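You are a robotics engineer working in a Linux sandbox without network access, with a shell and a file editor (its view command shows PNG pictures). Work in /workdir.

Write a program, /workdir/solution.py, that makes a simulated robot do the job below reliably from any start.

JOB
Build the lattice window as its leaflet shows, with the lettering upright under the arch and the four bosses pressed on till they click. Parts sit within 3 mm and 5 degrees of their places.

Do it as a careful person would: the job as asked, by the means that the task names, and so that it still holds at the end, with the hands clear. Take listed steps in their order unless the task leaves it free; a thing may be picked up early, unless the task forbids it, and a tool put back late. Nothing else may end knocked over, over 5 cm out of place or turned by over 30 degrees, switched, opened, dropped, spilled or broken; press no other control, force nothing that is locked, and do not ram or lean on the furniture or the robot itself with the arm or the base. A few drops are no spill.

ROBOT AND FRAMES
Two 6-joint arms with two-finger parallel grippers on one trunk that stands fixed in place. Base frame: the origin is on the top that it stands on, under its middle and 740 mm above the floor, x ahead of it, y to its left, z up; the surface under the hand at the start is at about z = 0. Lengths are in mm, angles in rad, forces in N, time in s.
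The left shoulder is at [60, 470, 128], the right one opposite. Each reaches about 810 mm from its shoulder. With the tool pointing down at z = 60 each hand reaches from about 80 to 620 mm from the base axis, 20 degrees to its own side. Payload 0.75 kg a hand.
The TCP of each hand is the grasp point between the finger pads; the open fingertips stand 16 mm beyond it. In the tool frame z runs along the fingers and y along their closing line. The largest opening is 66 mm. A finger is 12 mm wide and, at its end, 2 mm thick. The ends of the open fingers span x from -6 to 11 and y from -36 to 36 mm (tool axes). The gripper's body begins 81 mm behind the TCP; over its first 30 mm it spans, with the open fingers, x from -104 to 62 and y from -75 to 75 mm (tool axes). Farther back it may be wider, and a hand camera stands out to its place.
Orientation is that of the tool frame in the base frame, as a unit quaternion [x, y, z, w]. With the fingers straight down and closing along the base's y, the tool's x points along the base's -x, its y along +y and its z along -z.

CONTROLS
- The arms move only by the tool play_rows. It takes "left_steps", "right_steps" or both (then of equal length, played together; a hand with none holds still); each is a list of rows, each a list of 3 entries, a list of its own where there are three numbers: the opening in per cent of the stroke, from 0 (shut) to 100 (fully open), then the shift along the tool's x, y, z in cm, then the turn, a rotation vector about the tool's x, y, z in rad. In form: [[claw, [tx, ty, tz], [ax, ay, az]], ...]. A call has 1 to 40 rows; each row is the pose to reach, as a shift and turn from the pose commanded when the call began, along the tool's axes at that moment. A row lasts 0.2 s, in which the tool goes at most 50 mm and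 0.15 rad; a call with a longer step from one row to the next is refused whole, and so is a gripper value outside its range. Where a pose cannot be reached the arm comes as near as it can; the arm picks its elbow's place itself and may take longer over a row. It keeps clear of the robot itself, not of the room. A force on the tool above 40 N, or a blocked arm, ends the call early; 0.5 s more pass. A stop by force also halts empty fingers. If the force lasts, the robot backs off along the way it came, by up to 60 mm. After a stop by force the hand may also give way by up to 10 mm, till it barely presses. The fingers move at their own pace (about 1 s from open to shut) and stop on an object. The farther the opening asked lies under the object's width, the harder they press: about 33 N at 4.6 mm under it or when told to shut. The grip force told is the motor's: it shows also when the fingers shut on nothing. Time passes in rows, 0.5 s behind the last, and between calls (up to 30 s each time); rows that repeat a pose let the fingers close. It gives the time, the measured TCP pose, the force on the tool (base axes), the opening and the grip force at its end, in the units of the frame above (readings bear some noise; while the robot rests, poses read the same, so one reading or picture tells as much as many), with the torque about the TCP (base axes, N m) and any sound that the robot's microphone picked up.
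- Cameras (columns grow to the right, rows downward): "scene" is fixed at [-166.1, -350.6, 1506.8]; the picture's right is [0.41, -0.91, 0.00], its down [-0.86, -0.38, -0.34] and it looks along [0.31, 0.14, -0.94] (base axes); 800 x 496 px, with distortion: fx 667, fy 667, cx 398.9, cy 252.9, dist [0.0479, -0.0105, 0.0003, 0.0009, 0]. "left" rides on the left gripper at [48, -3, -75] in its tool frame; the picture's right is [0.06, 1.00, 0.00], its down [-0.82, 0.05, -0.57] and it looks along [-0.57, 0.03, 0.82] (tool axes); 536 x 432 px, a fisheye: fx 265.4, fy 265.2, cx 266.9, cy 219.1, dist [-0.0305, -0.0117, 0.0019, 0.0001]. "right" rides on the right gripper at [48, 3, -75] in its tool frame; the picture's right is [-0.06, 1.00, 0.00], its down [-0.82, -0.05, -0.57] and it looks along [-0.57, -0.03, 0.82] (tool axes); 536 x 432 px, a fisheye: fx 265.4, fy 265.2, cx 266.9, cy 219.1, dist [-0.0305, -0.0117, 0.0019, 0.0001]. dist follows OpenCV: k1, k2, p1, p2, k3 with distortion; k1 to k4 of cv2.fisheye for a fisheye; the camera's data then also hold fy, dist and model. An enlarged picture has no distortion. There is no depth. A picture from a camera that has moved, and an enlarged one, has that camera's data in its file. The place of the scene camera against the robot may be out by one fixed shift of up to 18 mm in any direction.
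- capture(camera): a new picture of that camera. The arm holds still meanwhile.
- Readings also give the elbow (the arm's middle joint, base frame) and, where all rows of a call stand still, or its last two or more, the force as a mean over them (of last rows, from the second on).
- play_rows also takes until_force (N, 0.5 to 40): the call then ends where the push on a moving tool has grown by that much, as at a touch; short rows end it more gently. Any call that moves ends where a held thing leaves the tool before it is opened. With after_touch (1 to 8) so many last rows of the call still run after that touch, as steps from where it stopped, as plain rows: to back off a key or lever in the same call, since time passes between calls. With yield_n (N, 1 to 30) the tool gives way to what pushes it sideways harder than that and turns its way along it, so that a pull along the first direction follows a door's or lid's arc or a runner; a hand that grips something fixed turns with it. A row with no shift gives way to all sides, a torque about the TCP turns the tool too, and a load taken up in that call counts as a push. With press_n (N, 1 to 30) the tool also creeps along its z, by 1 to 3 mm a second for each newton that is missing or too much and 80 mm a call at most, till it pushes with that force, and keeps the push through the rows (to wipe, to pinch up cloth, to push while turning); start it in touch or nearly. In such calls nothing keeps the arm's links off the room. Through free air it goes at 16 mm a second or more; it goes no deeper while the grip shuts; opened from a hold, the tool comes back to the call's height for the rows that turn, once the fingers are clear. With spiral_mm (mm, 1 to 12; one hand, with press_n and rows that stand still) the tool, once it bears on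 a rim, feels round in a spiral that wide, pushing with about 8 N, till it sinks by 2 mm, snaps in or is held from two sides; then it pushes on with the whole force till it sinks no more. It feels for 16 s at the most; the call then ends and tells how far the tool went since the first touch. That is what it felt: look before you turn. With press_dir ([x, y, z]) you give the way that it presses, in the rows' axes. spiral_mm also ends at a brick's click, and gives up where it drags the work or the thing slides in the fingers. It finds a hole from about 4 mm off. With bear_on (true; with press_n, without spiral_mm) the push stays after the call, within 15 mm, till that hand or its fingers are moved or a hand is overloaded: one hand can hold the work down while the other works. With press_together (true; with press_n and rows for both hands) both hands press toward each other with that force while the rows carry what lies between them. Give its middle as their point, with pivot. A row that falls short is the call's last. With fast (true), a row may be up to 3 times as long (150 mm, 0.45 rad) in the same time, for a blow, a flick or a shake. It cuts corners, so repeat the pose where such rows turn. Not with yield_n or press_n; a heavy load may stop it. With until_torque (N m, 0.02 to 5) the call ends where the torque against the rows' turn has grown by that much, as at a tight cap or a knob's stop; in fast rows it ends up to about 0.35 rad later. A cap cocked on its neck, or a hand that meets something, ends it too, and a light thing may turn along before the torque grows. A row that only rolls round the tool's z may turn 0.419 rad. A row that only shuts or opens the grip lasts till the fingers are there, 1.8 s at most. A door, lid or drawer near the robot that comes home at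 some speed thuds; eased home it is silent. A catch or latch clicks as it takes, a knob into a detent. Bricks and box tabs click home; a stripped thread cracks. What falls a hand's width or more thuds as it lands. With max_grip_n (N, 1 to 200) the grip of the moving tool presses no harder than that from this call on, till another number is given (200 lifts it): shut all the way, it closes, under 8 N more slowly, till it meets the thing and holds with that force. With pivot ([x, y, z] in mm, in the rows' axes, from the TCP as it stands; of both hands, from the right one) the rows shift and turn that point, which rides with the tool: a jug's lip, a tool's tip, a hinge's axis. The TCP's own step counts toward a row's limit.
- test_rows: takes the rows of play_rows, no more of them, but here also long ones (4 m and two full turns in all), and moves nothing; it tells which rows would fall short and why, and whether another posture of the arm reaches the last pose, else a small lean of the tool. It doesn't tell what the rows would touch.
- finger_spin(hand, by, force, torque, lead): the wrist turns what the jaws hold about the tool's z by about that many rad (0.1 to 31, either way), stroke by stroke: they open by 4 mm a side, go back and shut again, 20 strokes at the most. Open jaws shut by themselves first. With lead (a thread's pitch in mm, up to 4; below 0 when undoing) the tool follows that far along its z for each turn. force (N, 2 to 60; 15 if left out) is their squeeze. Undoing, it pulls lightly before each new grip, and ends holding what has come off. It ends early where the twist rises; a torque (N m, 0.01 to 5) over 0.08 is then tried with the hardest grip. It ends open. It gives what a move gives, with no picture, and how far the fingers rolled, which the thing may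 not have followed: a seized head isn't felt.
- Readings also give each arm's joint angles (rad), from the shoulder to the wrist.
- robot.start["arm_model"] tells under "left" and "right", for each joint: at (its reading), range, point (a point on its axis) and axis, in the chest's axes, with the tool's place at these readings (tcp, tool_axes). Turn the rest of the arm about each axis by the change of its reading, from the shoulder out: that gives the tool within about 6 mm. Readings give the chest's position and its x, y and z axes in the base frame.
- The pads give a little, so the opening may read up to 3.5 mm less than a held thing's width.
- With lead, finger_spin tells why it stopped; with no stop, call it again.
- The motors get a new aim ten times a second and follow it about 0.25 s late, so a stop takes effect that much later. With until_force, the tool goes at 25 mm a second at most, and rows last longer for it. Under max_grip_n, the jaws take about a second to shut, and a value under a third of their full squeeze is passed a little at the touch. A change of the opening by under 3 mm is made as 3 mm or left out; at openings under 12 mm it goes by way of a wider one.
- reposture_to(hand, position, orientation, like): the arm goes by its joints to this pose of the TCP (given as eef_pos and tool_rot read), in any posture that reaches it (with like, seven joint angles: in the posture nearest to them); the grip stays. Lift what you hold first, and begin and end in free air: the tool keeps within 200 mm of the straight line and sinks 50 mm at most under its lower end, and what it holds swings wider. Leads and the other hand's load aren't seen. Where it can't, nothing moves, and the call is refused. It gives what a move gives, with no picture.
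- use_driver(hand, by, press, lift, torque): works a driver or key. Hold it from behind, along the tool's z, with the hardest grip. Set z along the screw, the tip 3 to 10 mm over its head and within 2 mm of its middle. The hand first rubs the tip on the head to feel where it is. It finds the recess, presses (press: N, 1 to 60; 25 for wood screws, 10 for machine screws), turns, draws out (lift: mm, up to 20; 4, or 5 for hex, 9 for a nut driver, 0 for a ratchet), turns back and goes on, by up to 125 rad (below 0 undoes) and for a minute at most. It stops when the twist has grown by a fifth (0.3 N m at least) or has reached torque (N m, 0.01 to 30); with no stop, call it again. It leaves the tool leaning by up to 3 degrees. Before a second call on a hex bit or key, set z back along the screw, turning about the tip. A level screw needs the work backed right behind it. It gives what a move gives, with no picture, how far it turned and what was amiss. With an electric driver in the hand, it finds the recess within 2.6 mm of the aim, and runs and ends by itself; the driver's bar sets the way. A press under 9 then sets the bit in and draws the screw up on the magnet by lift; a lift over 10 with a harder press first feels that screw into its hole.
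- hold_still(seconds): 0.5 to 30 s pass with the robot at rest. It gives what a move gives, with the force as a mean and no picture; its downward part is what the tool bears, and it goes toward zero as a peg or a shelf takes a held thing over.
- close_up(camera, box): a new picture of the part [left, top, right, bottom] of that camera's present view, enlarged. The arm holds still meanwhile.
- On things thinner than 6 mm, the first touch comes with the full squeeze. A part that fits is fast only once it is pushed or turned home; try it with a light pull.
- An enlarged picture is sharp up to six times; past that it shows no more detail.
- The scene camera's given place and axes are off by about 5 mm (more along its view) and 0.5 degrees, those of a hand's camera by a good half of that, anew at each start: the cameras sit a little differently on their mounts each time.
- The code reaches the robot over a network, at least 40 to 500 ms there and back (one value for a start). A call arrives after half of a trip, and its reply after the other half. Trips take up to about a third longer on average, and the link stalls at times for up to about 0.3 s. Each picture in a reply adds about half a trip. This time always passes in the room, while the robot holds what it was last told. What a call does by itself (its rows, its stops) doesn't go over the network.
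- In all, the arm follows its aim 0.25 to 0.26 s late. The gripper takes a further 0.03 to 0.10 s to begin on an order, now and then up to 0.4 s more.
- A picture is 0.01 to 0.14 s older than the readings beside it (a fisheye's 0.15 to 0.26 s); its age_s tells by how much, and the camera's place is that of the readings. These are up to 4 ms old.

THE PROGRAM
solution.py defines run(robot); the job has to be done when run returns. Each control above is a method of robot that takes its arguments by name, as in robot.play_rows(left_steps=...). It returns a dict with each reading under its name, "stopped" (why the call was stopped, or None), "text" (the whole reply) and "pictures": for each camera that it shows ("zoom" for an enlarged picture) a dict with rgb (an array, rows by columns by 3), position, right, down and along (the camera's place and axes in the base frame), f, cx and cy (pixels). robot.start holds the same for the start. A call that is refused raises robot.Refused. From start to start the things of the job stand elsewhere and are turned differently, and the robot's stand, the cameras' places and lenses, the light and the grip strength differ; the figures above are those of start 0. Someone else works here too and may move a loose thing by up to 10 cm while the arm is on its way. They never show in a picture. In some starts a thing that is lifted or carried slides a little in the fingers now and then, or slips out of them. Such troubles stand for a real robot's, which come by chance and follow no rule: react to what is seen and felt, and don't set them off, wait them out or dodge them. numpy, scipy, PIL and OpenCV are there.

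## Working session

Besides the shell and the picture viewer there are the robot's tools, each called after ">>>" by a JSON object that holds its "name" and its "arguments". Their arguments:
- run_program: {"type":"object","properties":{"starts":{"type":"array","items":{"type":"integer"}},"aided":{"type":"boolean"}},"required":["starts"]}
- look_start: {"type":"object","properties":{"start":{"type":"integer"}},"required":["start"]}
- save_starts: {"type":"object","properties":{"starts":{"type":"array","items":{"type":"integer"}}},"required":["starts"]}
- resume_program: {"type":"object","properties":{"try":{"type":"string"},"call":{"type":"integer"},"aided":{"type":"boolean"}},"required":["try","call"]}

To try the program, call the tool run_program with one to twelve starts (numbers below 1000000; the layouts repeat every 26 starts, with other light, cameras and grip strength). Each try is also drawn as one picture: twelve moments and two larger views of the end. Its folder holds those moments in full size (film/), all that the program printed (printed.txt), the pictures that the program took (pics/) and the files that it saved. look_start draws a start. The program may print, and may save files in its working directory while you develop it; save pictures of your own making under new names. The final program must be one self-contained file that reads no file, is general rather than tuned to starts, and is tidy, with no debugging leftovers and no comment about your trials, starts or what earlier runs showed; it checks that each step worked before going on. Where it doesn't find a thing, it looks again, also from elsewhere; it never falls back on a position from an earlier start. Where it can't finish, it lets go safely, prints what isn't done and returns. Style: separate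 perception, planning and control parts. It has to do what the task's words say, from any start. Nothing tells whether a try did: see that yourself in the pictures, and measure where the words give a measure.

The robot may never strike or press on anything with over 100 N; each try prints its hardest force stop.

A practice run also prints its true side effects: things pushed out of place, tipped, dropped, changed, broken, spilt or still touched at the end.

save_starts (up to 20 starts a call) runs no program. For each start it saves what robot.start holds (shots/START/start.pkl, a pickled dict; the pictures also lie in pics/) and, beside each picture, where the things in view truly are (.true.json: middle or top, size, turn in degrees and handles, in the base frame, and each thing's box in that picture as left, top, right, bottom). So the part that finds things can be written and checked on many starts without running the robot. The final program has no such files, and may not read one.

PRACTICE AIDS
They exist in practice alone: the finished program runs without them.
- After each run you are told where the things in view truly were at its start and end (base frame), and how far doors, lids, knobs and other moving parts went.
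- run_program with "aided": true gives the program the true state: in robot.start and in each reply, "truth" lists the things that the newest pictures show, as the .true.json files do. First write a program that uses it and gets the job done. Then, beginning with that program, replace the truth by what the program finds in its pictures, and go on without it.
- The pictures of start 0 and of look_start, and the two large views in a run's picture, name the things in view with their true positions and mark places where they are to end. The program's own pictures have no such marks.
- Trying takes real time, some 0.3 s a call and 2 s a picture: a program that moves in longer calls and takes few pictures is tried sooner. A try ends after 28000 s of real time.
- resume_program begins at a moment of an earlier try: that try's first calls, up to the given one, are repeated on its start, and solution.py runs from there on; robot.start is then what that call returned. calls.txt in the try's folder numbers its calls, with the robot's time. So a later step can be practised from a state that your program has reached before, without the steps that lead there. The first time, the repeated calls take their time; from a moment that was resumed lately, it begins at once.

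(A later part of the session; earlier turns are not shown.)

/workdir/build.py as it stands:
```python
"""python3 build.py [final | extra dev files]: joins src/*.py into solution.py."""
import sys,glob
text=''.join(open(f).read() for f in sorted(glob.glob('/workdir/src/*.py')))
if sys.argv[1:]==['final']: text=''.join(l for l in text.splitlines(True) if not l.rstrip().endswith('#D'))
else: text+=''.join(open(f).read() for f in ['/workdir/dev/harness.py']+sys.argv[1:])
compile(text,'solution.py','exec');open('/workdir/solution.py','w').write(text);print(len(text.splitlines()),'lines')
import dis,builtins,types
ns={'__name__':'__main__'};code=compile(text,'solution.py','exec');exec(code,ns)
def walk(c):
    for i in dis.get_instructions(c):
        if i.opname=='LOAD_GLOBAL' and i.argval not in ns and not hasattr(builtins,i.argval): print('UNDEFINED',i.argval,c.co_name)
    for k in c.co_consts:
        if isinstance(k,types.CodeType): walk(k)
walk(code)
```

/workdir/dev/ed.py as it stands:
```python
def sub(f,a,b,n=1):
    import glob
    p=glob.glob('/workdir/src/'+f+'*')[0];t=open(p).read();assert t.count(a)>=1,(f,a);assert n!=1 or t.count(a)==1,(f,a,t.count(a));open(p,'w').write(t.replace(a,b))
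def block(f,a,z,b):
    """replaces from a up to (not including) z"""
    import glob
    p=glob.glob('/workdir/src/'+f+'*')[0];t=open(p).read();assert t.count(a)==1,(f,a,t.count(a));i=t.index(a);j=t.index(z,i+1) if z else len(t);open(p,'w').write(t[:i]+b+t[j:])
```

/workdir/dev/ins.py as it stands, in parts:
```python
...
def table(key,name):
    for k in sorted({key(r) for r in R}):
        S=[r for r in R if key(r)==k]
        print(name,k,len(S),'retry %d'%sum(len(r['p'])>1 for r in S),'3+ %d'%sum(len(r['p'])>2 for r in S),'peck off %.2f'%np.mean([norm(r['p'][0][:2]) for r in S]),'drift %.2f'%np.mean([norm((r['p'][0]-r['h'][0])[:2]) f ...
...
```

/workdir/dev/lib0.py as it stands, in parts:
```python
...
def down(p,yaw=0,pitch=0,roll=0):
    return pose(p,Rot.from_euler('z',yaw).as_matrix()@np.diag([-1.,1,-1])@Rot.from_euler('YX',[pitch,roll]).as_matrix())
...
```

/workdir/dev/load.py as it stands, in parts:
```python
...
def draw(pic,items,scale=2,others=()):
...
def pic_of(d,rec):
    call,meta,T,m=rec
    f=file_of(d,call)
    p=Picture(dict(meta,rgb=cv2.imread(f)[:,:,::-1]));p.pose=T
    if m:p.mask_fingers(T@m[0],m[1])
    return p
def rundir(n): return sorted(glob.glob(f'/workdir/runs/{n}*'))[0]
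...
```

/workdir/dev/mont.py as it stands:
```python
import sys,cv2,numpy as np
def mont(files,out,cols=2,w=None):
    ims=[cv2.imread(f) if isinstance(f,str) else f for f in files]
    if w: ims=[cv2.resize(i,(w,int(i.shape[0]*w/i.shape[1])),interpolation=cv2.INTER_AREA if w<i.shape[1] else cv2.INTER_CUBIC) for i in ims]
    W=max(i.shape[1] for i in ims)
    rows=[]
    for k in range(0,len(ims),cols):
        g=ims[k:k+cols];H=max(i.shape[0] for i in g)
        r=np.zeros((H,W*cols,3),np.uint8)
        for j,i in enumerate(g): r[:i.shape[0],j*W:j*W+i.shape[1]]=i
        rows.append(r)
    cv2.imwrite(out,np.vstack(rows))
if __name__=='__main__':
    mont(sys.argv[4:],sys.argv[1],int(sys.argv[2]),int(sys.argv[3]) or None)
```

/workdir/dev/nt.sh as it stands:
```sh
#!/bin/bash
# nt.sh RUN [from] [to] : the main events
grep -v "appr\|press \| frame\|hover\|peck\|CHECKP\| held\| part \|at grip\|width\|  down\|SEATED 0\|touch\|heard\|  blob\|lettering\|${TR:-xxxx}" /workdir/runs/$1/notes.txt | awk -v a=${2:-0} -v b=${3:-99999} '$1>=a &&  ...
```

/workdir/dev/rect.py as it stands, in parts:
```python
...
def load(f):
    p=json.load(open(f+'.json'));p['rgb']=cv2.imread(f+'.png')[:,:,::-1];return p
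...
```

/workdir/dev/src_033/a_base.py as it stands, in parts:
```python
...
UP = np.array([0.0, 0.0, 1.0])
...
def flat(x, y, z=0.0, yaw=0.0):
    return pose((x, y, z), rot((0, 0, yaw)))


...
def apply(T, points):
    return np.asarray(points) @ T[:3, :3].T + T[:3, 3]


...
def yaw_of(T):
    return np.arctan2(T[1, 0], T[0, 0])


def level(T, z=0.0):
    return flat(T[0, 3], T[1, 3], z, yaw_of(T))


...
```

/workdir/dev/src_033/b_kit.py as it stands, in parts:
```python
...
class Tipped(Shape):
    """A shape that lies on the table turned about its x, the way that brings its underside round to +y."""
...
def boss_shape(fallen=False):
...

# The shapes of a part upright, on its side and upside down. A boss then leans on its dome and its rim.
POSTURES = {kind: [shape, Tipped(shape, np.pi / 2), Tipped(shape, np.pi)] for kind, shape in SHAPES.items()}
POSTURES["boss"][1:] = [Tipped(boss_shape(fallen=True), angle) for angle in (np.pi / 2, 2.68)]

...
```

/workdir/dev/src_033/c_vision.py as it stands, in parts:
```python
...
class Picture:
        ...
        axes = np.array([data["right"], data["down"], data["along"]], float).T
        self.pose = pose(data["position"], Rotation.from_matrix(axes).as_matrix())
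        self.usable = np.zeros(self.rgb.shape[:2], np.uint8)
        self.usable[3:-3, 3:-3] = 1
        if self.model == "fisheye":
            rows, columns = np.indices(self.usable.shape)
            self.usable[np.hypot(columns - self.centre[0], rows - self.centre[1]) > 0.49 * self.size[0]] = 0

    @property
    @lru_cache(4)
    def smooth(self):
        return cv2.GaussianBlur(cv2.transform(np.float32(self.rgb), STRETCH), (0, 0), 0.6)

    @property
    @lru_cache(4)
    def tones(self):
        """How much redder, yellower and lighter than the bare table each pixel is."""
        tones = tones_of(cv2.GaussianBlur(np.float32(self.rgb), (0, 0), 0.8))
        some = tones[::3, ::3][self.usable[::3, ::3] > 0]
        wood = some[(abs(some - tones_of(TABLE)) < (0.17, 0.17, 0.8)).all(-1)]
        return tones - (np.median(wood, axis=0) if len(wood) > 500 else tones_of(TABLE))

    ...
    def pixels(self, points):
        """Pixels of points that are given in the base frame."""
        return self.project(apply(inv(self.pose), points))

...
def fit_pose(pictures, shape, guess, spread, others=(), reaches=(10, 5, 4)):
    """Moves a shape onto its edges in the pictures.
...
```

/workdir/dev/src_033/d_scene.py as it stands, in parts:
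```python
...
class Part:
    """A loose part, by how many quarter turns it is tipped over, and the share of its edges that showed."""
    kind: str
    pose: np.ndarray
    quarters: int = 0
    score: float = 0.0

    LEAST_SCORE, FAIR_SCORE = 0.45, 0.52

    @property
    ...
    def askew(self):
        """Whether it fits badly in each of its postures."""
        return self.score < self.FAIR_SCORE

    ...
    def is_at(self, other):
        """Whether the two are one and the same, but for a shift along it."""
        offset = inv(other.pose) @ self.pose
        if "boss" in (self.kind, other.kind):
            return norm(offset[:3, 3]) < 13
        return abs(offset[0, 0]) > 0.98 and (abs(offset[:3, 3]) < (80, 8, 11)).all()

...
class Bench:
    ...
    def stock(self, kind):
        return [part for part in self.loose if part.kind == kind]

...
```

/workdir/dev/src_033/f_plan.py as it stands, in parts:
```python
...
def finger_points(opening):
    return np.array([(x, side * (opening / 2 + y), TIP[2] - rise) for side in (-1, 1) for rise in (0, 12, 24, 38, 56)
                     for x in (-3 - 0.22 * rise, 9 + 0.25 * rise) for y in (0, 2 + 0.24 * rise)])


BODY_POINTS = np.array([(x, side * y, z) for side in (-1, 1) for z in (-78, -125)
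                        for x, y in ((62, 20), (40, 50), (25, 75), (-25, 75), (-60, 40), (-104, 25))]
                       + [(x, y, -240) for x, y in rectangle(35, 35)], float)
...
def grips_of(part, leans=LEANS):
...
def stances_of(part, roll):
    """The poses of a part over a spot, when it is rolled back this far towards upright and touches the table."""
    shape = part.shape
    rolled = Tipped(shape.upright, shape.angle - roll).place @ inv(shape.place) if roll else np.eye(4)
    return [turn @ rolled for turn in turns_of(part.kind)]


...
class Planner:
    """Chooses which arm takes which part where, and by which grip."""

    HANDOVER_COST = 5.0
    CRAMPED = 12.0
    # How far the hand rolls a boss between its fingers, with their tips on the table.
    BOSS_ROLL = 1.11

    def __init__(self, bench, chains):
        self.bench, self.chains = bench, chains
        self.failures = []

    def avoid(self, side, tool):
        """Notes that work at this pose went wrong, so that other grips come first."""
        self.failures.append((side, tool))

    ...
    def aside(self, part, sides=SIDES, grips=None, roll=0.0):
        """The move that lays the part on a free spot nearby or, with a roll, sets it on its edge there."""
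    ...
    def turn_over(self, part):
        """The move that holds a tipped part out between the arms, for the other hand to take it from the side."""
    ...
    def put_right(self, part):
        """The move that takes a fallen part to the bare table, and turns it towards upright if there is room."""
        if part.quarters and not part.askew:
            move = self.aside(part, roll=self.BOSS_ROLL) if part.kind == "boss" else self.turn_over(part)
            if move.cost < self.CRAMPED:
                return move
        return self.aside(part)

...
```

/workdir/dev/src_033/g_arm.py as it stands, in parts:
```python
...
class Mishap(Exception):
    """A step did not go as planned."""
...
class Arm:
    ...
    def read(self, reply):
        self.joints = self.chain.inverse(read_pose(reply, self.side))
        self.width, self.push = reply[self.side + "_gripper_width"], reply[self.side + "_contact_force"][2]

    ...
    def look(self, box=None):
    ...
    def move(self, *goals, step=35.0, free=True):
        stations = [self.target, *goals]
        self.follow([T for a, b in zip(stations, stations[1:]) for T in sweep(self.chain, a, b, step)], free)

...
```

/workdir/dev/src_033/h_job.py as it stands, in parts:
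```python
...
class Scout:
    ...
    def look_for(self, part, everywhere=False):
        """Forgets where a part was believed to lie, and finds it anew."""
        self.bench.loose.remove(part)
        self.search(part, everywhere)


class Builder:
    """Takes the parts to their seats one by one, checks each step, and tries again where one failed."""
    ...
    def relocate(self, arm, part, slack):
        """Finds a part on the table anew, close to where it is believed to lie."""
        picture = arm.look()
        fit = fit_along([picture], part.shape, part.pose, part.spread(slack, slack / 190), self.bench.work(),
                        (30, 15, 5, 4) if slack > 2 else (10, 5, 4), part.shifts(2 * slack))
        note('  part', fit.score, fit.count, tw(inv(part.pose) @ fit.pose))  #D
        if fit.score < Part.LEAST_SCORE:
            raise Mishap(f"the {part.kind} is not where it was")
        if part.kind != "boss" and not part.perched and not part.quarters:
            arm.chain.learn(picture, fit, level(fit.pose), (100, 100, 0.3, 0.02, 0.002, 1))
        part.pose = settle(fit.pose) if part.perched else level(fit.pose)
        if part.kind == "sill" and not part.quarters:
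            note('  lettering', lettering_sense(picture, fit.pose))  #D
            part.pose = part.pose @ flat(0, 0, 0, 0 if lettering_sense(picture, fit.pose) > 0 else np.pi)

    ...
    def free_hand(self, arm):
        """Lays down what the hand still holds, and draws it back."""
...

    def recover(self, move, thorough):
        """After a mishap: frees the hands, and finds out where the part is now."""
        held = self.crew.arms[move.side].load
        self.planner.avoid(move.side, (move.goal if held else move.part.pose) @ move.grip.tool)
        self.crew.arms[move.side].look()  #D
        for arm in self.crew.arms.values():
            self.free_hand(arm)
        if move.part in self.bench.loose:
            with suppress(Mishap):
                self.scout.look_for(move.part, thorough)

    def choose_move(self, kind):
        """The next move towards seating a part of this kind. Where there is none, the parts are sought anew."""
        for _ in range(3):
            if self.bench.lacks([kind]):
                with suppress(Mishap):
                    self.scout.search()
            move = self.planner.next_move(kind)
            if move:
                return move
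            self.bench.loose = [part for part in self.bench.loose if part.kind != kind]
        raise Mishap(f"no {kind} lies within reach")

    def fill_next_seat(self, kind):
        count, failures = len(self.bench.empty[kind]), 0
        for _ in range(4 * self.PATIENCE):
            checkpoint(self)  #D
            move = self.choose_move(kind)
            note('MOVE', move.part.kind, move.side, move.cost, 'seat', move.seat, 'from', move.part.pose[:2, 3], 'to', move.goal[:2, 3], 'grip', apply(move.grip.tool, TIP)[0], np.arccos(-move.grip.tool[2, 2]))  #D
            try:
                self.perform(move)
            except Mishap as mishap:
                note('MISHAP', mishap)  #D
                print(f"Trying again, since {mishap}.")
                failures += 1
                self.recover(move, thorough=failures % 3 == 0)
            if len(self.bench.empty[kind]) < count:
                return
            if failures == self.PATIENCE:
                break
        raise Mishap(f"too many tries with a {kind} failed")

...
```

```bash
cd /workdir/dev && cat > t17.py <<'EOF'
from load import *
d=rundir('033_start66');_,F=pickle.load(open(d+'/log.pkl','rb'));ims=[]
for c in (660,662,667,669,691,781):
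    f,r=[(f,r) for f in F for r in f['pics'] if r[0]==c][-1]
    p=pic_of(d,r); T0=level(f['pose'])
    x,y=p.pixels(T0[:3,3]+8*UP).astype(int)
    best=[]
    for ang in (2.68,np.pi):
        sh=Tipped(boss_shape(True),ang)
        fs=[fit_pose([p],sh,flat(*T0[:2,3],0,k*np.pi/4),[3,3,1.2,.004,.004,.25],(),(30,15,5,4)) for k in range(8)]
        print(c,ang,'used',round(np.degrees(yaw_of(T0))),[(round(np.degrees(yaw_of(g.pose))),round(g.score,2)) for g in fs])
        best.append((sh,max(fs,key=score_of).pose))
    S=4;row=[]
    for items in ([],[(POSTURES['boss'][2],f['pose'])],[best[0]],[best[1]]):
        row.append(draw(p,items,S)[(y-38)*S:(y+38)*S,(x-38)*S:(x+38)*S])
    ims.append(np.vstack(row))
cv2.imwrite('a.jpg',cv2.resize(np.hstack(ims),None,fx=.8,fy=.8,interpolation=cv2.INTER_AREA))
EOF
python3 t17.py
```

```text
660 2.68 used 18 [(1, np.float64(0.77)), (21, np.float64(0.78)), (29, np.float64(0.7)), (125, np.float64(0.53)), (168, np.float64(0.57)), (-148, np.float64(0.54)), (-48, np.float64(0.54)), (-7, np.float64(0.77))]
660 3.141592653589793 used 18 [(0, np.float64(0.84)), (45, np.float64(0.84)), (90, np.float64(0.84)), (135, np.float64(0.84)), (180, np.float64(0.85)), (-135, np.float64(0.84)), (-90, np.float64(0.84)), (-45, np.float64(0.84))]
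662 2.68 used 34 [(29, np.float64(0.64)), (39, np.float64(0.66)), (47, np.float64(0.63)), (141, np.float64(0.55)), (177, np.float64(0.5)), (-136, np.float64(0.5)), (-100, np.float64(0.53)), (-43, np.float64(0.52))]
662 3.141592653589793 used 34 [(0, np.float64(0.78)), (45, np.float64(0.78)), (90, np.float64(0.78)), (135, np.float64(0.78)), (-180, np.float64(0.78)), (-135, np.float64(0.77)), (-90, np.float64(0.78)), (-45, np.float64(0.77))]
667 2.68 used 23 [(39, np.float64(0.6)), (45, np.float64(0.6)), (62, np.float64(0.56)), (138, np.float64(0.41)), (-168, np.float64(0.43)), (-133, np.float64(0.41)), (-90, np.float64(0.41)), (-53, np.float64(0.45))]
667 3.141592653589793 used 23 [(0, np.float64(0.73)), (45, np.float64(0.74)), (90, np.float64(0.73)), (135, np.float64(0.74)), (-180, np.float64(0.73)), (-135, np.float64(0.74)), (-90, np.float64(0.73)), (-45, np.float64(0.74))]
669 2.68 used 23 [(44, np.float64(0.49)), (46, np.float64(0.48)), (47, np.float64(0.44)), (125, np.float64(0.33)), (-178, np.float64(0.33)), (-141, np.float64(0.42)), (-107, np.float64(0.41)), (-36, np.float64(0.34))]
669 3.141592653589793 used 23 [(0, np.float64(0.72)), (45, np.float64(0.72)), (90, np.float64(0.72)), (135, np.float64(0.72)), (-180, np.float64(0.72)), (-135, np.float64(0.72)), (-90, np.float64(0.72)), (-45, np.float64(0.73))]
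691 2.68 used 21 [(41, np.float64(0.46)), (45, np.float64(0.47)), (46, np.float64(0.35)), (131, np.float64(0.32)), (-168, np.float64(0.34)), (-133, np.float64(0.36)), (-84, np.float64(0.32)), (-34, np.float64(0.33))]
691 3.141592653589793 used 21 [(0, np.float64(0.7)), (45, np.float64(0.7)), (90, np.float64(0.7)), (135, np.float64(0.7)), (-180, np.float64(0.7)), (-135, np.float64(0.7)), (-90, np.float64(0.7)), (-45, np.float64(0.7))]
781 2.68 used -3 [(-12, np.float64(0.46)), (49, np.float64(0.44)), (99, np.float64(0.45)), (161, np.float64(0.45)), (-147, np.float64(0.62)), (-113, np.float64(0.68)), (-89, np.float64(0.64)), (-77, np.float64(0.62))]
781 3.141592653589793 used -3 [(0, np.float64(0.74)), (45, np.float64(0.74)), (90, np.float64(0.74)), (135, np.float64(0.74)), (180, np.float64(0.74)), (-135, np.float64(0.74)), (-90, np.float64(0.74)), (-45, np.float64(0.74))]
```

View /workdir/dev/a.jpg

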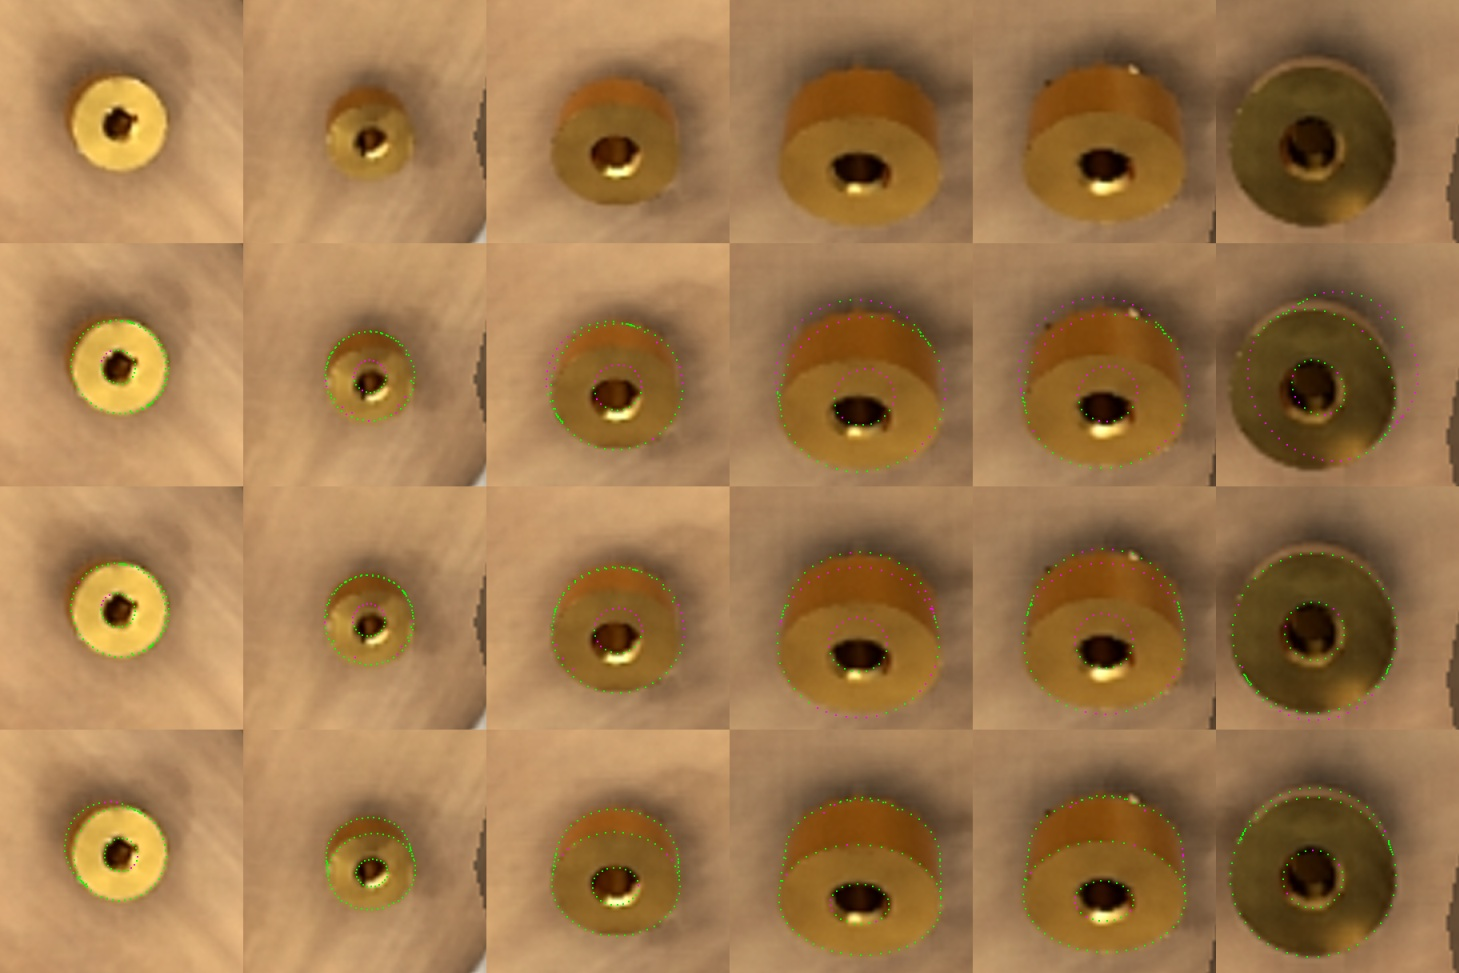

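```bash
cd /workdir/dev && cat t16.py && cat both.sh && for r in ../runs/03[0-3]*; do awk '/MOVE/{b=($3=="boss" && $7=="None")} b&&$2=="part"{printf "%s ", $3}' $r/notes.txt; done; echo; grep -l "tilt 180" ../runs/03*/notes.txt; grep -h -A3 "corner boss.*tilt 180" ../runs/03*/notes.txt | cut -c1-150; grep -n "quarters" ../src/*.py | cut -c1-170
```

```text
"""boss hypotheses on recorded fallen bosses"""
exec(open("/workdir/dev/load.py").read())
sh=_shared();fit_pose=_fit
class U(pickle.Unpickler):
    def persistent_load(s,k): return sh[k]
n=0
for d in sorted(sum((glob.glob('/workdir/runs/%s*'%a) for a in sys.argv[2:]),[])):
  last=None
  for c in sorted([int(f.split('stock')[-1][:-4]) for f in glob.glob(d+'/own/stock*')]):
    try: B,recs,am,truth=U(open(f'{d}/own/stock{c}.pkl','rb')).load()
    except Exception: continue
    if not am or not B.lacks(['boss']): continue
    have=[p.pose for p in B.stock('boss')]+[T for s,T in B.work()[1:] if s is SHAPES['boss']]
    tr=[t for t in truth if 'boss' in t['name'] and min(norm(T[:3,3]+8*UP-t['centre']) for T in have or [np.eye(4)])>22]
    if not tr or not tr[0]['tilt'] or (c>1450 and '1003' in d): continue
    n+=1
    if n%2!=int(sys.argv[1]): continue
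    for k in SHAPES:
        if k!='boss': B.empty[k]=[]
    pics=[pic_of(d,r) for r in recs];found=_take(B,pics,True);S=Survey(pics,B.fixtures(),[],[[]]);out=''
    for p in found:
        alts=[S.examine(w) for w in S.ways('boss',p.pose)]
        far=[a for a in alts if a.quarters!=p.quarters or (a.quarters and abs(wrap(yaw_of(a.pose)-yaw_of(p.pose)))>1.2)];a=max(far,key=score_of)
        out+='q%d %.2f yaw %4.0f z %.0f| alt q%d %.2f yaw %4.0f'%(p.quarters,p.score,np.degrees(yaw_of(p.pose)),p.pose[2,3],a.quarters,a.score,np.degrees(yaw_of(a.pose)))
    print(d[14:].replace('start',''),'%4d'%c,len(recs),'TRUE',tr[0]['tilt'],tr[0]['centre'][2],out,flush=True)
#!/bin/bash
s=$1; shift; (timeout 560 python3 $s 0 "$@" > o0.txt 2>&1 & timeout 560 python3 $s 1 "$@" > o1.txt 2>&1; wait); sort o0.txt o1.txt | tr -d ',' | cut -c1-200
0.76 0.66 0.71 0.66 0.71 0.74 0.69 0.73 0.73 0.70 0.65 0.60 0.87 0.84 0.62 0.63 0.86 0.85 0.63 0.63 0.54 0.55 0.72 0.78 0.57 0.57 0.88 0.85 0.60 0.57 0.88 0.86 0.59 0.57 0.87 0.87 0.62 0.58 0.87 0.85 0.61 0.57 0.87 0.87 0.59 0.56 0.87 0.85 0.60 0.58 0.87 0.85 0.55 0.58 0.87 0.87 0.61 0.55 0.88 0.84 0.55 0.55 0.72 0.71 0.60 0.58 0.84 0.87 0.61 0.57 0.79 0.78 0.77 0.72 0.73 0.69 0.71 0.73 0.62 0.69 0.63 0.64 0.68 0.66 0.64 0.68 0.56 0.38 0.60 0.36 0.45 0.43 0.47 0.33 0.44 0.56 0.38 0.57 0.43 0.72 0.71 0.74 0.68 0.77 0.72 0.76 0.73 0.84 0.77 0.76 0.77 0.70 0.69 0.78 0.73 0.77 0.73 0.61 0.73 0.60 0.72 
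../runs/030_start1003/notes.txt
1370   TRUE corner boss [428.0, 335.0, 8.0] -144.00 tilt 180
1370   blob boss 2 0.75 [424.1 344.6 0. ] 22.32
1370   FOUND [('boss', 2, 0.75, [424.0, 345.0, 0.0], 43)]
1376   TRUE corner boss [428.0, 335.0, 8.0] -144.00 tilt 180
1376   blob boss 2 0.73 [423.5 344. 0. ] 22.00
1376   FOUND [('boss', 2, 0.73, [423.0, 344.0, 0.0], 28)]
1377 CHECKPOINT t 2519.90 cpu 234.07
../src/d_scene.py:123:            note('  blob', best.kind, best.quarters, best.score, best.pose[:3, 3], length)  #D
../src/d_scene.py:141:            return part.score - left_over / 400 - 0.02 * bool(part.quarters) - 0.02 * part.perched
../src/d_scene.py:163:        for quarters, shape in enumerate(POSTURES[kind]):
../src/d_scene.py:164:            count = (1, 8, 8)[quarters] if kind == "boss" else (1, 2, 1)[quarters]
../src/d_scene.py:174:                        yield Part(kind, rest, quarters)
../src/d_scene.py:195:            if guess.kind == "boss" and guess.quarters == 2:
../src/d_scene.py:198:                fit.score += (0.08, 0, -0.08)[guess.quarters] * share_of_notches(picture, fit.pose)
../src/d_scene.py:217:    evenness = np.mean(crimson > 0.72 * np.percentile(crimson, 85)) ** 2 if part.quarters else 1
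../src/d_scene.py:320:    quarters: int = 0
../src/d_scene.py:327:        return POSTURES[self.kind][self.quarters]
../src/d_scene.py:340:        return self.perched or self.askew or self.quarters > 0
../src/d_scene.py:344:        other = replace(self, quarters=self.quarters - 1)
../src/f_plan.py:124:    if part.kind == "boss" and part.quarters:
../src/f_plan.py:126:        grips = [replace(grip, cost=grip.cost + 3 + 30 * grip.tool[1, 1] ** 2 / part.quarters ** 2) for grip in grips]
../src/f_plan.py:212:            room -= 18 * bool(part.quarters and part.kind == "boss")
../src/f_plan.py:269:        if part.quarters and not part.askew:
../src/f_plan.py:296:        parts, seats = [part for part in self.bench.stock(kind) if not part.quarters], self.bench.empty[kind]
../src/h_job.py:167:        if part.kind != "boss" and not part.perched and not part.quarters:
../src/h_job.py:170:        if part.kind == "sill" and not part.quarters:
../src/h_job.py:250:        part.quarters, part.pose = turned.quarters, fit.pose
```

```bash
cd /workdir && cat > dev/p1.py <<'EOF'
exec(open('/workdir/dev/ed.py').read())
sub('b_kit', """# The shapes of a part upright, on its side and upside down. A boss then leans on its dome and its rim.
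""", """# The shapes of a part upright, on its side and upside down. A boss then leans on its rim or stands on its cap.
""")
sub('b_kit', "for angle in (np.pi / 2, 2.68)]", "for angle in (np.pi / 2, 2.68, np.pi)]")
sub('d_scene', "0.02 * bool(part.quarters)", "0.02 * part.tipped")
sub('d_scene', "(1, 8, 8)[quarters]", "(1, 8, 8, 1)[quarters]")
sub('d_scene', "guess.quarters == 2", "guess.quarters >= 2")
sub('d_scene', "** 2 if part.quarters else 1", "** 2 if part.tipped else 1")
sub('d_scene', '''"""A loose part, by how many quarter turns it is tipped over, and the share of its edges that showed."""''',
 '''"""A loose part, the number of its posture, and the share of its edges that showed."""''')
sub('d_scene', """    @property
    def perched(self):""", """    @property
    def tipped(self):
        return self.quarters > 0

    @property
    def perched(self):""")
sub('d_scene', "self.perched or self.askew or self.quarters > 0", "self.tipped or self.perched or self.askew")
sub('f_plan', 'if part.kind == "boss" and part.quarters:', 'if part.kind == "boss" and part.tipped:')
sub('f_plan', '18 * bool(part.quarters and part.kind == "boss")', '18 * (part.tipped and part.kind == "boss")')
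sub('f_plan', 'if part.quarters and not part.askew', 'if part.tipped and not part.askew')
sub('f_plan', 'if not part.quarters]', 'if not part.tipped]')
sub('h_job', 'not part.perched and not part.quarters', 'not part.perched and not part.tipped')
sub('h_job', '"sill" and not part.quarters', '"sill" and not part.tipped')
for f in ('d_scene','f_plan','h_job'): sub(f,'quarters','posture',0)
sub('h_job', """        if fit.score < Part.LEAST_SCORE:
            raise""", """        if fit.score < Part.LEAST_SCORE:
            part.score = fit.score
            raise""")
block('h_job', "    def recover(self, move, thorough):", "    def choose_move", '''    def recover(self, move, failures):
        """After a mishap: frees the hands, and finds out where the part is now.

        If it keeps turning up where a close look doesn't make it out, it is taken to lie askew.
        """
        held = self.crew.arms[move.side].load
        self.planner.avoid(move.side, (move.goal if held else move.part.pose) @ move.grip.tool)
        self.crew.arms[move.side].look()  #D
        for arm in self.crew.arms.values():
            self.free_hand(arm)
        if move.part in self.bench.loose:
            with suppress(Mishap):
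                self.scout.look_for(move.part, everywhere=failures % 3 == 0)
        for part in self.bench.stock(move.part.kind):
            if failures % 2 == 0 and part.is_at(move.part):
                part.score = min(part.score, move.part.score)

''')
sub('h_job', "self.recover(move, thorough=failures % 3 == 0)", "self.recover(move, failures)")
EOF
python3 dev/p1.py && sed -i 's/quarters/posture/g' dev/harness.py dev/drop.py dev/t1[0-6].py dev/sv.py && cat >> dev/harness.py <<'EOF'
def _setstate(s, d):
    if 'quarters' in d: d['posture'] = d.pop('quarters')
    s.__dict__.update(d)
Part.__setstate__ = _setstate
EOF
python3 build.py && cd dev && ./both.sh t16.py 030 032 && python3 sv.py 033_start66 658 664 679 685 949 q
```

```text
2313 lines
030_1003 1176 3 TRUE 153 8.0 q2 0.64 yaw  176 z 0| alt q0 0.55 yaw  176
030_1003 1182 6 TRUE 153 8.0 q2 0.73 yaw  178 z 0| alt q2 0.58 yaw   52
030_1003 1207 3 TRUE 90 11.0 q1 0.72 yaw  -68 z 0| alt q0 0.59 yaw  -68
030_1003 1213 6 TRUE 90 11.0 q1 0.69 yaw  -68 z 0| alt q0 0.48 yaw  -68
030_1003 1241 3 TRUE 153 8.0 q2 0.94 yaw   77 z 0| alt q3 0.88 yaw   77
030_1003 1247 6 TRUE 153 8.0 q2 0.96 yaw   74 z 0| alt q3 0.80 yaw   74
030_1003 1272 3 TRUE 90 11.0 q1 0.74 yaw  -68 z 0| alt q0 0.56 yaw  -68
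030_1003 1278 6 TRUE 90 11.0 q1 0.66 yaw  -68 z 0| alt q1 0.49 yaw  116
030_1003 1305 3 TRUE 153 8.0 q2 0.93 yaw  120 z 0| alt q3 0.74 yaw  120
030_1003 1311 6 TRUE 153 8.0 q2 0.93 yaw  120 z 0| alt q3 0.74 yaw  120
030_1003 1336 3 TRUE 90 11.0 q1 0.69 yaw  -68 z 0| alt q0 0.57 yaw  -68
030_1003 1342 6 TRUE 90 11.0 q1 0.63 yaw  -67 z 0| alt q0 0.48 yaw  -67
030_1003 1370 3 TRUE 180 8.0 q3 0.81 yaw    7 z 0| alt q2 0.75 yaw   47
030_1003 1376 6 TRUE 180 8.0 q3 0.75 yaw   -0 z 0| alt q2 0.73 yaw   51
030_1003 1401 3 TRUE 153 8.0 q2 0.82 yaw -134 z 0| alt q3 0.71 yaw -134
030_1003 1407 6 TRUE 153 8.0 q2 0.82 yaw -131 z 0| alt q3 0.64 yaw -131
030_1003 1432 3 TRUE 90 11.0 q1 0.70 yaw  -67 z 0| alt q0 0.60 yaw  -67
030_1003 1438 6 TRUE 90 11.0 q1 0.68 yaw  -66 z 0| alt q0 0.49 yaw  -66
032_1003 1208 3 TRUE 90 11.0 q1 0.75 yaw  -68 z 0| alt q0 0.60 yaw  -68
032_1003 1214 6 TRUE 90 11.0 q1 0.66 yaw  -69 z 0| alt q1 0.51 yaw  109
658 1s [('boss', 3, 0.83, [496, 65, 0], 144)] TRUE []
664 1s [('boss', 3, 0.87, [495, 65, 0], 142)] TRUE []
679 1s [('boss', 3, 0.87, [496, 65, 0], 132)] TRUE []
685 1s [('boss', 3, 0.88, [496, 65, 0], 130)] TRUE []
949 1s [('boss', 3, 0.87, [496, 65, 0], 128)] TRUE []
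```

>>> {"name": "resume_program", "arguments": {"try": "033_start66", "call": 665, "aided": true}}

```text
start 66: the program ran to its end; ended at 1692 s after 223 calls; force stops 0; side effects: none; picture: runs/034_start66/film.png
truly, at the start (base frame, mm): long lattice bar middle [68.0, 298.0, 8.0], turned 53.0 degrees; long lattice bar middle [257.0, 332.0, 8.0], turned -75.0 degrees; long lattice bar middle [142.0, 13.0, 8.0], turned -72.0 degrees; flowered lattice bar middle [255.0, -182.0, 8.0], turned -170.0 degrees; flowered lattice bar middle [278.0, -253.0, 8.0], turned -4.0 degrees; flowered lattice bar middle [532.0, -292.0, 8.0], turned 13.0 degrees; flowered lattice bar middle [570.0, -403.0, 8.0], turned -152.0 degrees; window jamb middle [201.0, -335.0, 8.0], turned 19.0 degrees; window jamb middle [299.0, -414.0, 8.0], turned 2.0 degrees; window sill middle [341.0, 371.0, 8.0], turned 95.0 degrees; arched lintel middle [446.0, 379.0, 8.0], turned -98.0 degrees; corner boss middle [479.0, 12.0, 8.0], turned 57.0 degrees; corner boss middle [465.0, -143.0, 8.0], turned 49.0 degrees; corner boss middle [97.0, -174.0, 8.0], turned 156.0 degrees; corner boss middle [439.0, -221.0, 8.0], turned -89.0 degrees; window frame middle [320.0, 0.0, 24.0], turned -90.0 degrees
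truly, at the end (base frame, mm): long lattice bar middle [358.0, 0.0, 14.0], turned -90.0 degrees; long lattice bar middle [282.0, 0.0, 14.0], turned -90.0 degrees; long lattice bar middle [320.0, 0.0, 14.0], turned -90.0 degrees; flowered lattice bar middle [321.0, -19.0, 14.0], turned -180.0 degrees; flowered lattice bar middle [321.0, -57.0, 14.0], turned 0.0 degrees; flowered lattice bar middle [320.0, 58.0, 14.0], turned 0.0 degrees; flowered lattice bar middle [321.0, 19.0, 14.0], turned -179.0 degrees; window jamb middle [319.0, 103.0, 30.0], turned -179.0 degrees; window jamb middle [320.0, -103.0, 30.0], turned 1.0 degrees; window sill middle [236.0, -1.0, 30.0], turned -90.0 degrees; arched lintel middle [415.0, 2.0, 30.0], turned -90.0 degrees; corner boss middle [403.0, 104.0, 47.0], turned 112.0 degrees; corner boss middle [235.0, 103.0, 47.0], turned 89.0 degrees; corner boss middle [405.0, -102.0, 47.0], turned 113.0 degrees; corner boss middle [237.0, -103.0, 47.0], turned -46.0 degrees
Trying again, since the boss is not where it was.
```

```bash
cd /workdir && dev/nt.sh 034_start66 | cut -c1-130; cat > dev/r4.py <<'EOF'

del POSTURES['boss'][3]
EOF
python3 build.py dev/r4.py
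```

```text
687 MOVE boss left 11.32 sNone from [497. 61.3] to [456.3 236.4] grip 0.00 0.40
692 MISHAP the boss is not where it was
702   TRUE corner boss [495.0, 58.0, 8.0] 28.00 tilt 180
702   FOUND [('boss', 3, 0.88, [496.0, 65.0, 0.0], 137)]
708   TRUE corner boss [495.0, 58.0, 8.0] 28.00 tilt 180
708   FOUND [('boss', 3, 0.87, [496.0, 64.0, 0.0], 134)]
709 MOVE boss left 8.94 sNone from [495.8 64.4] to [456.3 236.4] grip 0.00 0.40
733   FOUND [('boss', 3, 0.88, [455.0, 236.0, 0.0], 170)]
739   FOUND [('boss', 3, 0.83, [455.0, 236.0, 0.0], 1)]
740 MOVE boss left 0.44 sNone from [455. 235.8] to [423.5 263.6] grip -0.00 0.10
764   TRUE corner boss [419.0, 253.0, 8.0] -36.00 tilt 180
764   FOUND [('boss', 3, 0.87, [419.0, 261.0, 0.0], 118)]
770   TRUE corner boss [419.0, 253.0, 8.0] -36.00 tilt 180
770   FOUND [('boss', 3, 0.88, [419.0, 261.0, 0.0], 9)]
771 MOVE boss left 0.39 sNone from [418.9 260.6] to [371.5 259.3] grip -0.00 0.10
794   TRUE corner boss [363.0, 250.0, 8.0] -109.00 tilt 153
794   FOUND [('boss', 2, 0.82, [364.0, 256.0, 0.0], 98)]
800   TRUE corner boss [363.0, 250.0, 8.0] -109.00 tilt 153
800   FOUND [('boss', 2, 0.92, [364.0, 256.0, 0.0], 110)]
801 MOVE boss left 0.39 sNone from [363.5 256.3] to [371.1 259.2] grip -0.00 0.10
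826   TRUE corner boss [376.0, 251.0, 11.0] 113.00 tilt 90
826   FOUND [('boss', 1, 0.73, [377.0, 258.0, 0.0], -66)]
832   TRUE corner boss [376.0, 251.0, 11.0] 113.00 tilt 90
832   FOUND [('boss', 1, 0.71, [377.0, 258.0, 0.0], -66)]
833 MOVE boss left 0.50 sNone from [376.6 258.3] to [369.4 258.5] grip -0.00 0.10
857   TRUE corner boss [380.0, 256.0, 8.0] 135.00 tilt 0
857   FOUND [('boss', 0, 0.77, [380.0, 263.0, 0.0], 38)]
863   TRUE corner boss [380.0, 256.0, 8.0] 135.00 tilt 0
863   FOUND [('boss', 0, 0.78, [380.0, 263.0, 0.0], 14)]
864 MOVE boss left 0.14 s1 from [380.2 262.9] to [404.7 109.8] grip 0.00 0.00
2315 lines
```

>>> {"name": "resume_program", "arguments": {"try": "033_start66", "call": 665, "aided": true}}

```text
start 66: the program ran to its end; ended at 1248 s after 2 calls; force stops 0; side effects: none; picture: runs/035_start66/film.png
truly, at the start (base frame, mm): long lattice bar middle [68.0, 298.0, 8.0], turned 53.0 degrees; long lattice bar middle [257.0, 332.0, 8.0], turned -75.0 degrees; long lattice bar middle [142.0, 13.0, 8.0], turned -72.0 degrees; flowered lattice bar middle [255.0, -182.0, 8.0], turned -170.0 degrees; flowered lattice bar middle [278.0, -253.0, 8.0], turned -4.0 degrees; flowered lattice bar middle [532.0, -292.0, 8.0], turned 13.0 degrees; flowered lattice bar middle [570.0, -403.0, 8.0], turned -152.0 degrees; window jamb middle [201.0, -335.0, 8.0], turned 19.0 degrees; window jamb middle [299.0, -414.0, 8.0], turned 2.0 degrees; window sill middle [341.0, 371.0, 8.0], turned 95.0 degrees; arched lintel middle [446.0, 379.0, 8.0], turned -98.0 degrees; corner boss middle [479.0, 12.0, 8.0], turned 57.0 degrees; corner boss middle [465.0, -143.0, 8.0], turned 49.0 degrees; corner boss middle [97.0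, -174.0, 8.0], turned 156.0 degrees; corner boss middle [439.0, -221.0, 8.0], turned -89.0 degrees; window frame middle [320.0, 0.0, 24.0], turned -90.0 degrees
truly, at the end (base frame, mm): long lattice bar middle [358.0, 0.0, 14.0], turned -90.0 degrees; long lattice bar middle [282.0, 0.0, 14.0], turned -89.0 degrees; long lattice bar middle [320.0, 0.0, 14.0], turned -90.0 degrees; flowered lattice bar middle [321.0, -19.0, 14.0], turned -179.0 degrees; flowered lattice bar middle [321.0, -57.0, 14.0], turned 0.0 degrees; flowered lattice bar middle [320.0, 58.0, 14.0], turned 0.0 degrees; flowered lattice bar middle [321.0, 19.0, 14.0], turned -179.0 degrees; window jamb middle [319.0, 103.0, 30.0], turned -179.0 degrees; window jamb middle [320.0, -103.0, 30.0], turned 1.0 degrees; window sill middle [236.0, -1.0, 30.0], turned -90.0 degrees; arched lintel middle [415.0, 2.0, 30.0], turned -90.0 degrees; corner boss middle [495.0, 58.0, 8.0], turned 28.0 degrees; corner boss middle [235.0, 103.0, 47.0], turned 89.0 degrees; corner boss middle [405.0, -102.0, 47.0], turned 113.0 degrees; corner boss middle [237.0, -103.0, 47.0], turned -46.0 degrees
CRASH ind][self.posture]
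           ~~~~~~~~~~~~~~~~~~~^^^^^^^^^^^^^^
IndexError: list index out of range
```

```bash
cd /workdir && cat > dev/p1.py <<'EOF'
exec(open('/workdir/dev/ed.py').read())
sub('f_plan', """    # How far the hand rolls a boss between its fingers, with their tips on the table.
    BOSS_ROLL = 1.11
""", """    # How far the hand rolls a boss in each posture: on to its side, and from there till it falls upright.
    BOSS_ROLLS = (0, 1.11, 1.11, 1.57)
""")
sub('f_plan', """            move = self.aside(part, roll=self.BOSS_ROLL) if part.kind == "boss" else self.turn_over(part)
""", """            move = self.aside(part, roll=self.BOSS_ROLLS[part.posture]) if part.kind == "boss" else self.turn_over(part)
""")
EOF
python3 dev/p1.py; cd dev; cat > t18.py <<'EOF'
from load import *
for k in (1,2,3):
    p=Part('boss',np.eye(4),k,.8);st=stances_of(p,Planner.BOSS_ROLLS[k])[0]
    print(k,[(round(g.cost,2),apply(st@g.tool,BODY_POINTS)[:,2].min().round(),apply(st@g.tool,finger_points(22))[:,2].min().round(1),apply(g.tool,finger_points(22))[:,2].min().round(1)) for g in grips_of(p) if apply(st@g.tool,BODY_POINTS)[:,2].min()>5 and g.cost<9])
EOF
python3 t18.py | sed 's/np.float64//g'; cd ..; cat > dev/r4.py <<'EOF'

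POSTURES['boss'][3] = Tipped(boss_shape(fallen=True), 2.68)
EOF
python3 build.py dev/r4.py
```

```text
1 [((7.08), (11.0), (5.4), (2.5)), ((7.25), (20.0), (4.2), (2.8)), ((8.95), (42.0), (5.4), (2.5)), (0.1, (7.0), (1.5), (5.9)), (0.4, (38.0), (1.7), (4.5)), (0.7, (68.0), (2.6), (3.6))]
2 [((7.08), (9.0), (3.6), (2.5)), ((8.35), (14.0), (-1.7), (2.8)), ((7.25), (18.0), (2.4), (2.8)), ((8.95), (40.0), (3.6), (2.5)), ((8.35), (14.0), (-1.7), (2.8)), (0.1, (8.0), (3.3), (7.0)), (0.4, (40.0), (3.5), (5.6)), (0.7, (70.0), (4.4), (4.7))]
3 [(0.7, (23.0), (3.3), (4.6))]
2315 lines
```

>>> {"name": "resume_program", "arguments": {"try": "033_start66", "call": 665, "aided": true}}

```text
start 66: the program ran to its end; ended at 1766 s after 268 calls; force stops 0; side effects: none; picture: runs/036_start66/film.png
truly, at the start (base frame, mm): long lattice bar middle [68.0, 298.0, 8.0], turned 53.0 degrees; long lattice bar middle [257.0, 332.0, 8.0], turned -75.0 degrees; long lattice bar middle [142.0, 13.0, 8.0], turned -72.0 degrees; flowered lattice bar middle [255.0, -182.0, 8.0], turned -170.0 degrees; flowered lattice bar middle [278.0, -253.0, 8.0], turned -4.0 degrees; flowered lattice bar middle [532.0, -292.0, 8.0], turned 13.0 degrees; flowered lattice bar middle [570.0, -403.0, 8.0], turned -152.0 degrees; window jamb middle [201.0, -335.0, 8.0], turned 19.0 degrees; window jamb middle [299.0, -414.0, 8.0], turned 2.0 degrees; window sill middle [341.0, 371.0, 8.0], turned 95.0 degrees; arched lintel middle [446.0, 379.0, 8.0], turned -98.0 degrees; corner boss middle [479.0, 12.0, 8.0], turned 57.0 degrees; corner boss middle [465.0, -143.0, 8.0], turned 49.0 degrees; corner boss middle [97.0, -174.0, 8.0], turned 156.0 degrees; corner boss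 middle [439.0, -221.0, 8.0], turned -89.0 degrees; window frame middle [320.0, 0.0, 24.0], turned -90.0 degrees
truly, at the end (base frame, mm): long lattice bar middle [358.0, 0.0, 14.0], turned -90.0 degrees; long lattice bar middle [282.0, 0.0, 14.0], turned -89.0 degrees; long lattice bar middle [320.0, 0.0, 14.0], turned -90.0 degrees; flowered lattice bar middle [321.0, -19.0, 14.0], turned -179.0 degrees; flowered lattice bar middle [321.0, -57.0, 14.0], turned 0.0 degrees; flowered lattice bar middle [320.0, 58.0, 14.0], turned 0.0 degrees; flowered lattice bar middle [320.0, 19.0, 14.0], turned -179.0 degrees; window jamb middle [319.0, 103.0, 30.0], turned -179.0 degrees; window jamb middle [320.0, -103.0, 30.0], turned 1.0 degrees; window sill middle [236.0, -1.0, 30.0], turned -90.0 degrees; arched lintel middle [415.0, 2.0, 30.0], turned -90.0 degrees; corner boss middle [403.0, 104.0, 47.0], turned 117.0 degrees; corner boss middle [235.0, 103.0, 47.0], turned 89.0 degrees; corner boss middle [405.0, -102.0, 47.0], turned 113.0 degrees; corner boss middle [237.0, -103.0, 47.0], turned -46.0 degrees
Trying again, since the boss is not where it was.
Trying again, since the boss slipped out of the fingers.
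```

```bash
cd /workdir && dev/nt.sh 036_start66 | cut -c1-130 | awk '!(/TRUE|FOUND/ && ++n%4>0 && n%4<3)'; sed -n 1,42p runs/036_start66/notes.txt | grep -v "appr\|blob\|TRUE\|FOUND" | cut -c1-150
```

```text
711 MOVE boss left 8.87 sNone from [495.8 64.4] to [456.3 236.4] grip 0.00 0.40
715 MISHAP the boss is not where it was
731   TRUE corner boss [495.0, 58.0, 8.0] 28.00 tilt 180
731   FOUND [('boss', 2, 0.79, [496.0, 61.0, 0.0], 16)]
732 MOVE boss left 11.23 sNone from [496.4 61.2] to [456.3 236.4] grip 0.00 0.28
760   TRUE corner boss [458.0, 228.0, 8.0] 44.00 tilt 180
760   FOUND [('boss', 2, 0.79, [459.0, 232.0, 0.0], 15)]
761 MOVE boss left 0.43 sNone from [459.2 231.9] to [423.2 263.3] grip -0.00 0.10
792   TRUE corner boss [427.0, 257.0, 8.0] -16.00 tilt 153
792   FOUND [('boss', 2, 0.83, [428.0, 264.0, 0.0], -89)]
793 MOVE boss left 0.56 sNone from [427.8 263.9] to [393.4 298.2] grip -0.00 0.10
823   TRUE corner boss [396.0, 293.0, 11.0] -67.00 tilt 90
823   FOUND [('boss', 1, 0.69, [397.0, 300.0, 0.0], -66)]
824 MOVE boss left 0.47 sNone from [396.8 299.5] to [368. 342.6] grip -0.00 0.10
855   TRUE corner boss [372.0, 323.0, 8.0] 135.00 tilt 0
855   FOUND [('boss', 0, 0.8, [372.0, 330.0, 0.0], 45)]
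856 MOVE boss left 0.14 s1 from [372.4 329.9] to [404.7 109.8] grip 0.00 0.00
875 SLIP [407.8 112.4 62.7]
875 MISHAP the boss slipped out of the fingers
891   TRUE corner boss [403.0, 104.0, 48.0] 124.00 tilt 0
891   FOUND [('boss', 0, 0.77, [404.0, 111.0, 40.0], 161)]
892 MOVE boss left 0.11 sNone from [404.2 111.2] to [346.1 162.5] grip 0.00 0.00
921   TRUE corner boss [345.0, 157.0, 8.0] 110.00 tilt 0
921   FOUND [('boss', 0, 0.75, [346.0, 163.0, 0.0], 96)]
922 MOVE boss left 0.14 s1 from [346.1 163.3] to [404.7 109.8] grip 0.00 0.00
711 CHECKPOINT t 1243.20 cpu 0.42
711 MOVE boss left 8.87 seat None from [495.8 64.4] to [456.3 236.4] grip 0.00 0.40
713   part 0.53 108.00 [ 3.2 0.4 5.1 -0.1 0.6 -19.5]
715   part 0.35 108.00 [ 1. 0.2 1.3 -0.7 0.4 -0.7]
715 MISHAP the boss is not where it was
732 CHECKPOINT t 1282.20 cpu 2.81
732 MOVE boss left 11.23 seat None from [496.4 61.2] to [456.3 236.4] grip 0.00 0.28
734   part 0.56 108.00 [-1.4 4.4 5. -0. -0.3 10.1]
736   part 0.45 105.00 [ 0.1 0.2 2. -0.2 -0.9 1.8]
737   at grip [ 0.1 -1.5 0.6 4.1 -0.3 1.9]
738   width 20.10
740   held 0.36 0.34 66.00 [-0.5 -1.6 0.4 -6.6 -2.4 0.1]
743   held 0.37 0.39 67.00 [ 0. 0.5 -0.2 4.3 -0.1 0.4]
761 CHECKPOINT t 1339.40 cpu 5.41
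761 MOVE boss left 0.43 seat None from [459.2 231.9] to [423.2 263.3] grip -0.00 0.10
763   part 0.61 106.00 [ 0.1 0.5 -1.1 1.2 -0.1 1.6]
765   part 0.58 104.00 [ 0. 0.3 0.4 0.9 0.2 -0.4]
766   at grip [-0.6 -0.7 -0.7 -1.5 4. 0.5]
767   width 20.30
769   held 0.42 0.57 76.00 [ 0.1 -1.8 -3.5 -5.8 -1.5 0.4]
772   held 0.62 0.62 76.00 [-0.2 -0.1 -0. -1.2 -4. -3.5]
```

```bash
cd /workdir && cat > dev/r4.py <<'EOF'

_rel = Builder.relocate; NFAIL = [2]
def rel(s, arm, part, slack):
    if NFAIL[0] and slack < 2:
        NFAIL[0] -= 1; part.score = 0.38; raise Mishap('made to fail')
    return _rel(s, arm, part, slack)
Builder.relocate = rel
EOF
python3 build.py dev/r4.py
```

```text
2320 lines
```

>>> {"name": "resume_program", "arguments": {"try": "033_start66", "call": 665, "aided": true}}

```text
start 66: the program ran to its end; ended at 1598 s after 173 calls; force stops 0; side effects: none; picture: runs/037_start66/film.png
truly, at the start (base frame, mm): long lattice bar middle [68.0, 298.0, 8.0], turned 53.0 degrees; long lattice bar middle [257.0, 332.0, 8.0], turned -75.0 degrees; long lattice bar middle [142.0, 13.0, 8.0], turned -72.0 degrees; flowered lattice bar middle [255.0, -182.0, 8.0], turned -170.0 degrees; flowered lattice bar middle [278.0, -253.0, 8.0], turned -4.0 degrees; flowered lattice bar middle [532.0, -292.0, 8.0], turned 13.0 degrees; flowered lattice bar middle [570.0, -403.0, 8.0], turned -152.0 degrees; window jamb middle [201.0, -335.0, 8.0], turned 19.0 degrees; window jamb middle [299.0, -414.0, 8.0], turned 2.0 degrees; window sill middle [341.0, 371.0, 8.0], turned 95.0 degrees; arched lintel middle [446.0, 379.0, 8.0], turned -98.0 degrees; corner boss middle [479.0, 12.0, 8.0], turned 57.0 degrees; corner boss middle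 [465.0, -143.0, 8.0], turned 49.0 degrees; corner boss middle [97.0, -174.0, 8.0], turned 156.0 degrees; corner boss middle [439.0, -221.0, 8.0], turned -89.0 degrees; window frame middle [320.0, 0.0, 24.0], turned -90.0 degrees
truly, at the end (base frame, mm): long lattice bar middle [358.0, 0.0, 14.0], turned -90.0 degrees; long lattice bar middle [282.0, 0.0, 14.0], turned -90.0 degrees; long lattice bar middle [320.0, 0.0, 14.0], turned -90.0 degrees; flowered lattice bar middle [321.0, -19.0, 14.0], turned -179.0 degrees; flowered lattice bar middle [321.0, -57.0, 14.0], turned 0.0 degrees; flowered lattice bar middle [320.0, 58.0, 14.0], turned 0.0 degrees; flowered lattice bar middle [321.0, 19.0, 14.0], turned -179.0 degrees; window jamb middle [319.0, 103.0, 30.0], turned -179.0 degrees; window jamb middle [320.0, -103.0, 30.0], turned 1.0 degrees; window sill middle [236.0, -1.0, 30.0], turned -90.0 degrees; arched lintel middle [415.0, 2.0, 30.0], turned -90.0 degrees; corner boss middle [403.0, 104.0, 47.0], turned -22.0 degrees; corner boss middle [235.0, 103.0, 47.0], turned 89.0 degrees; corner boss middle [405.0, -102.0, 47.0], turned 113.0 degrees; corner boss middle [237.0, -103.0, 47.0], turned -46.0 degrees
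Trying again, since made to fail.
Trying again, since made to fail.
```

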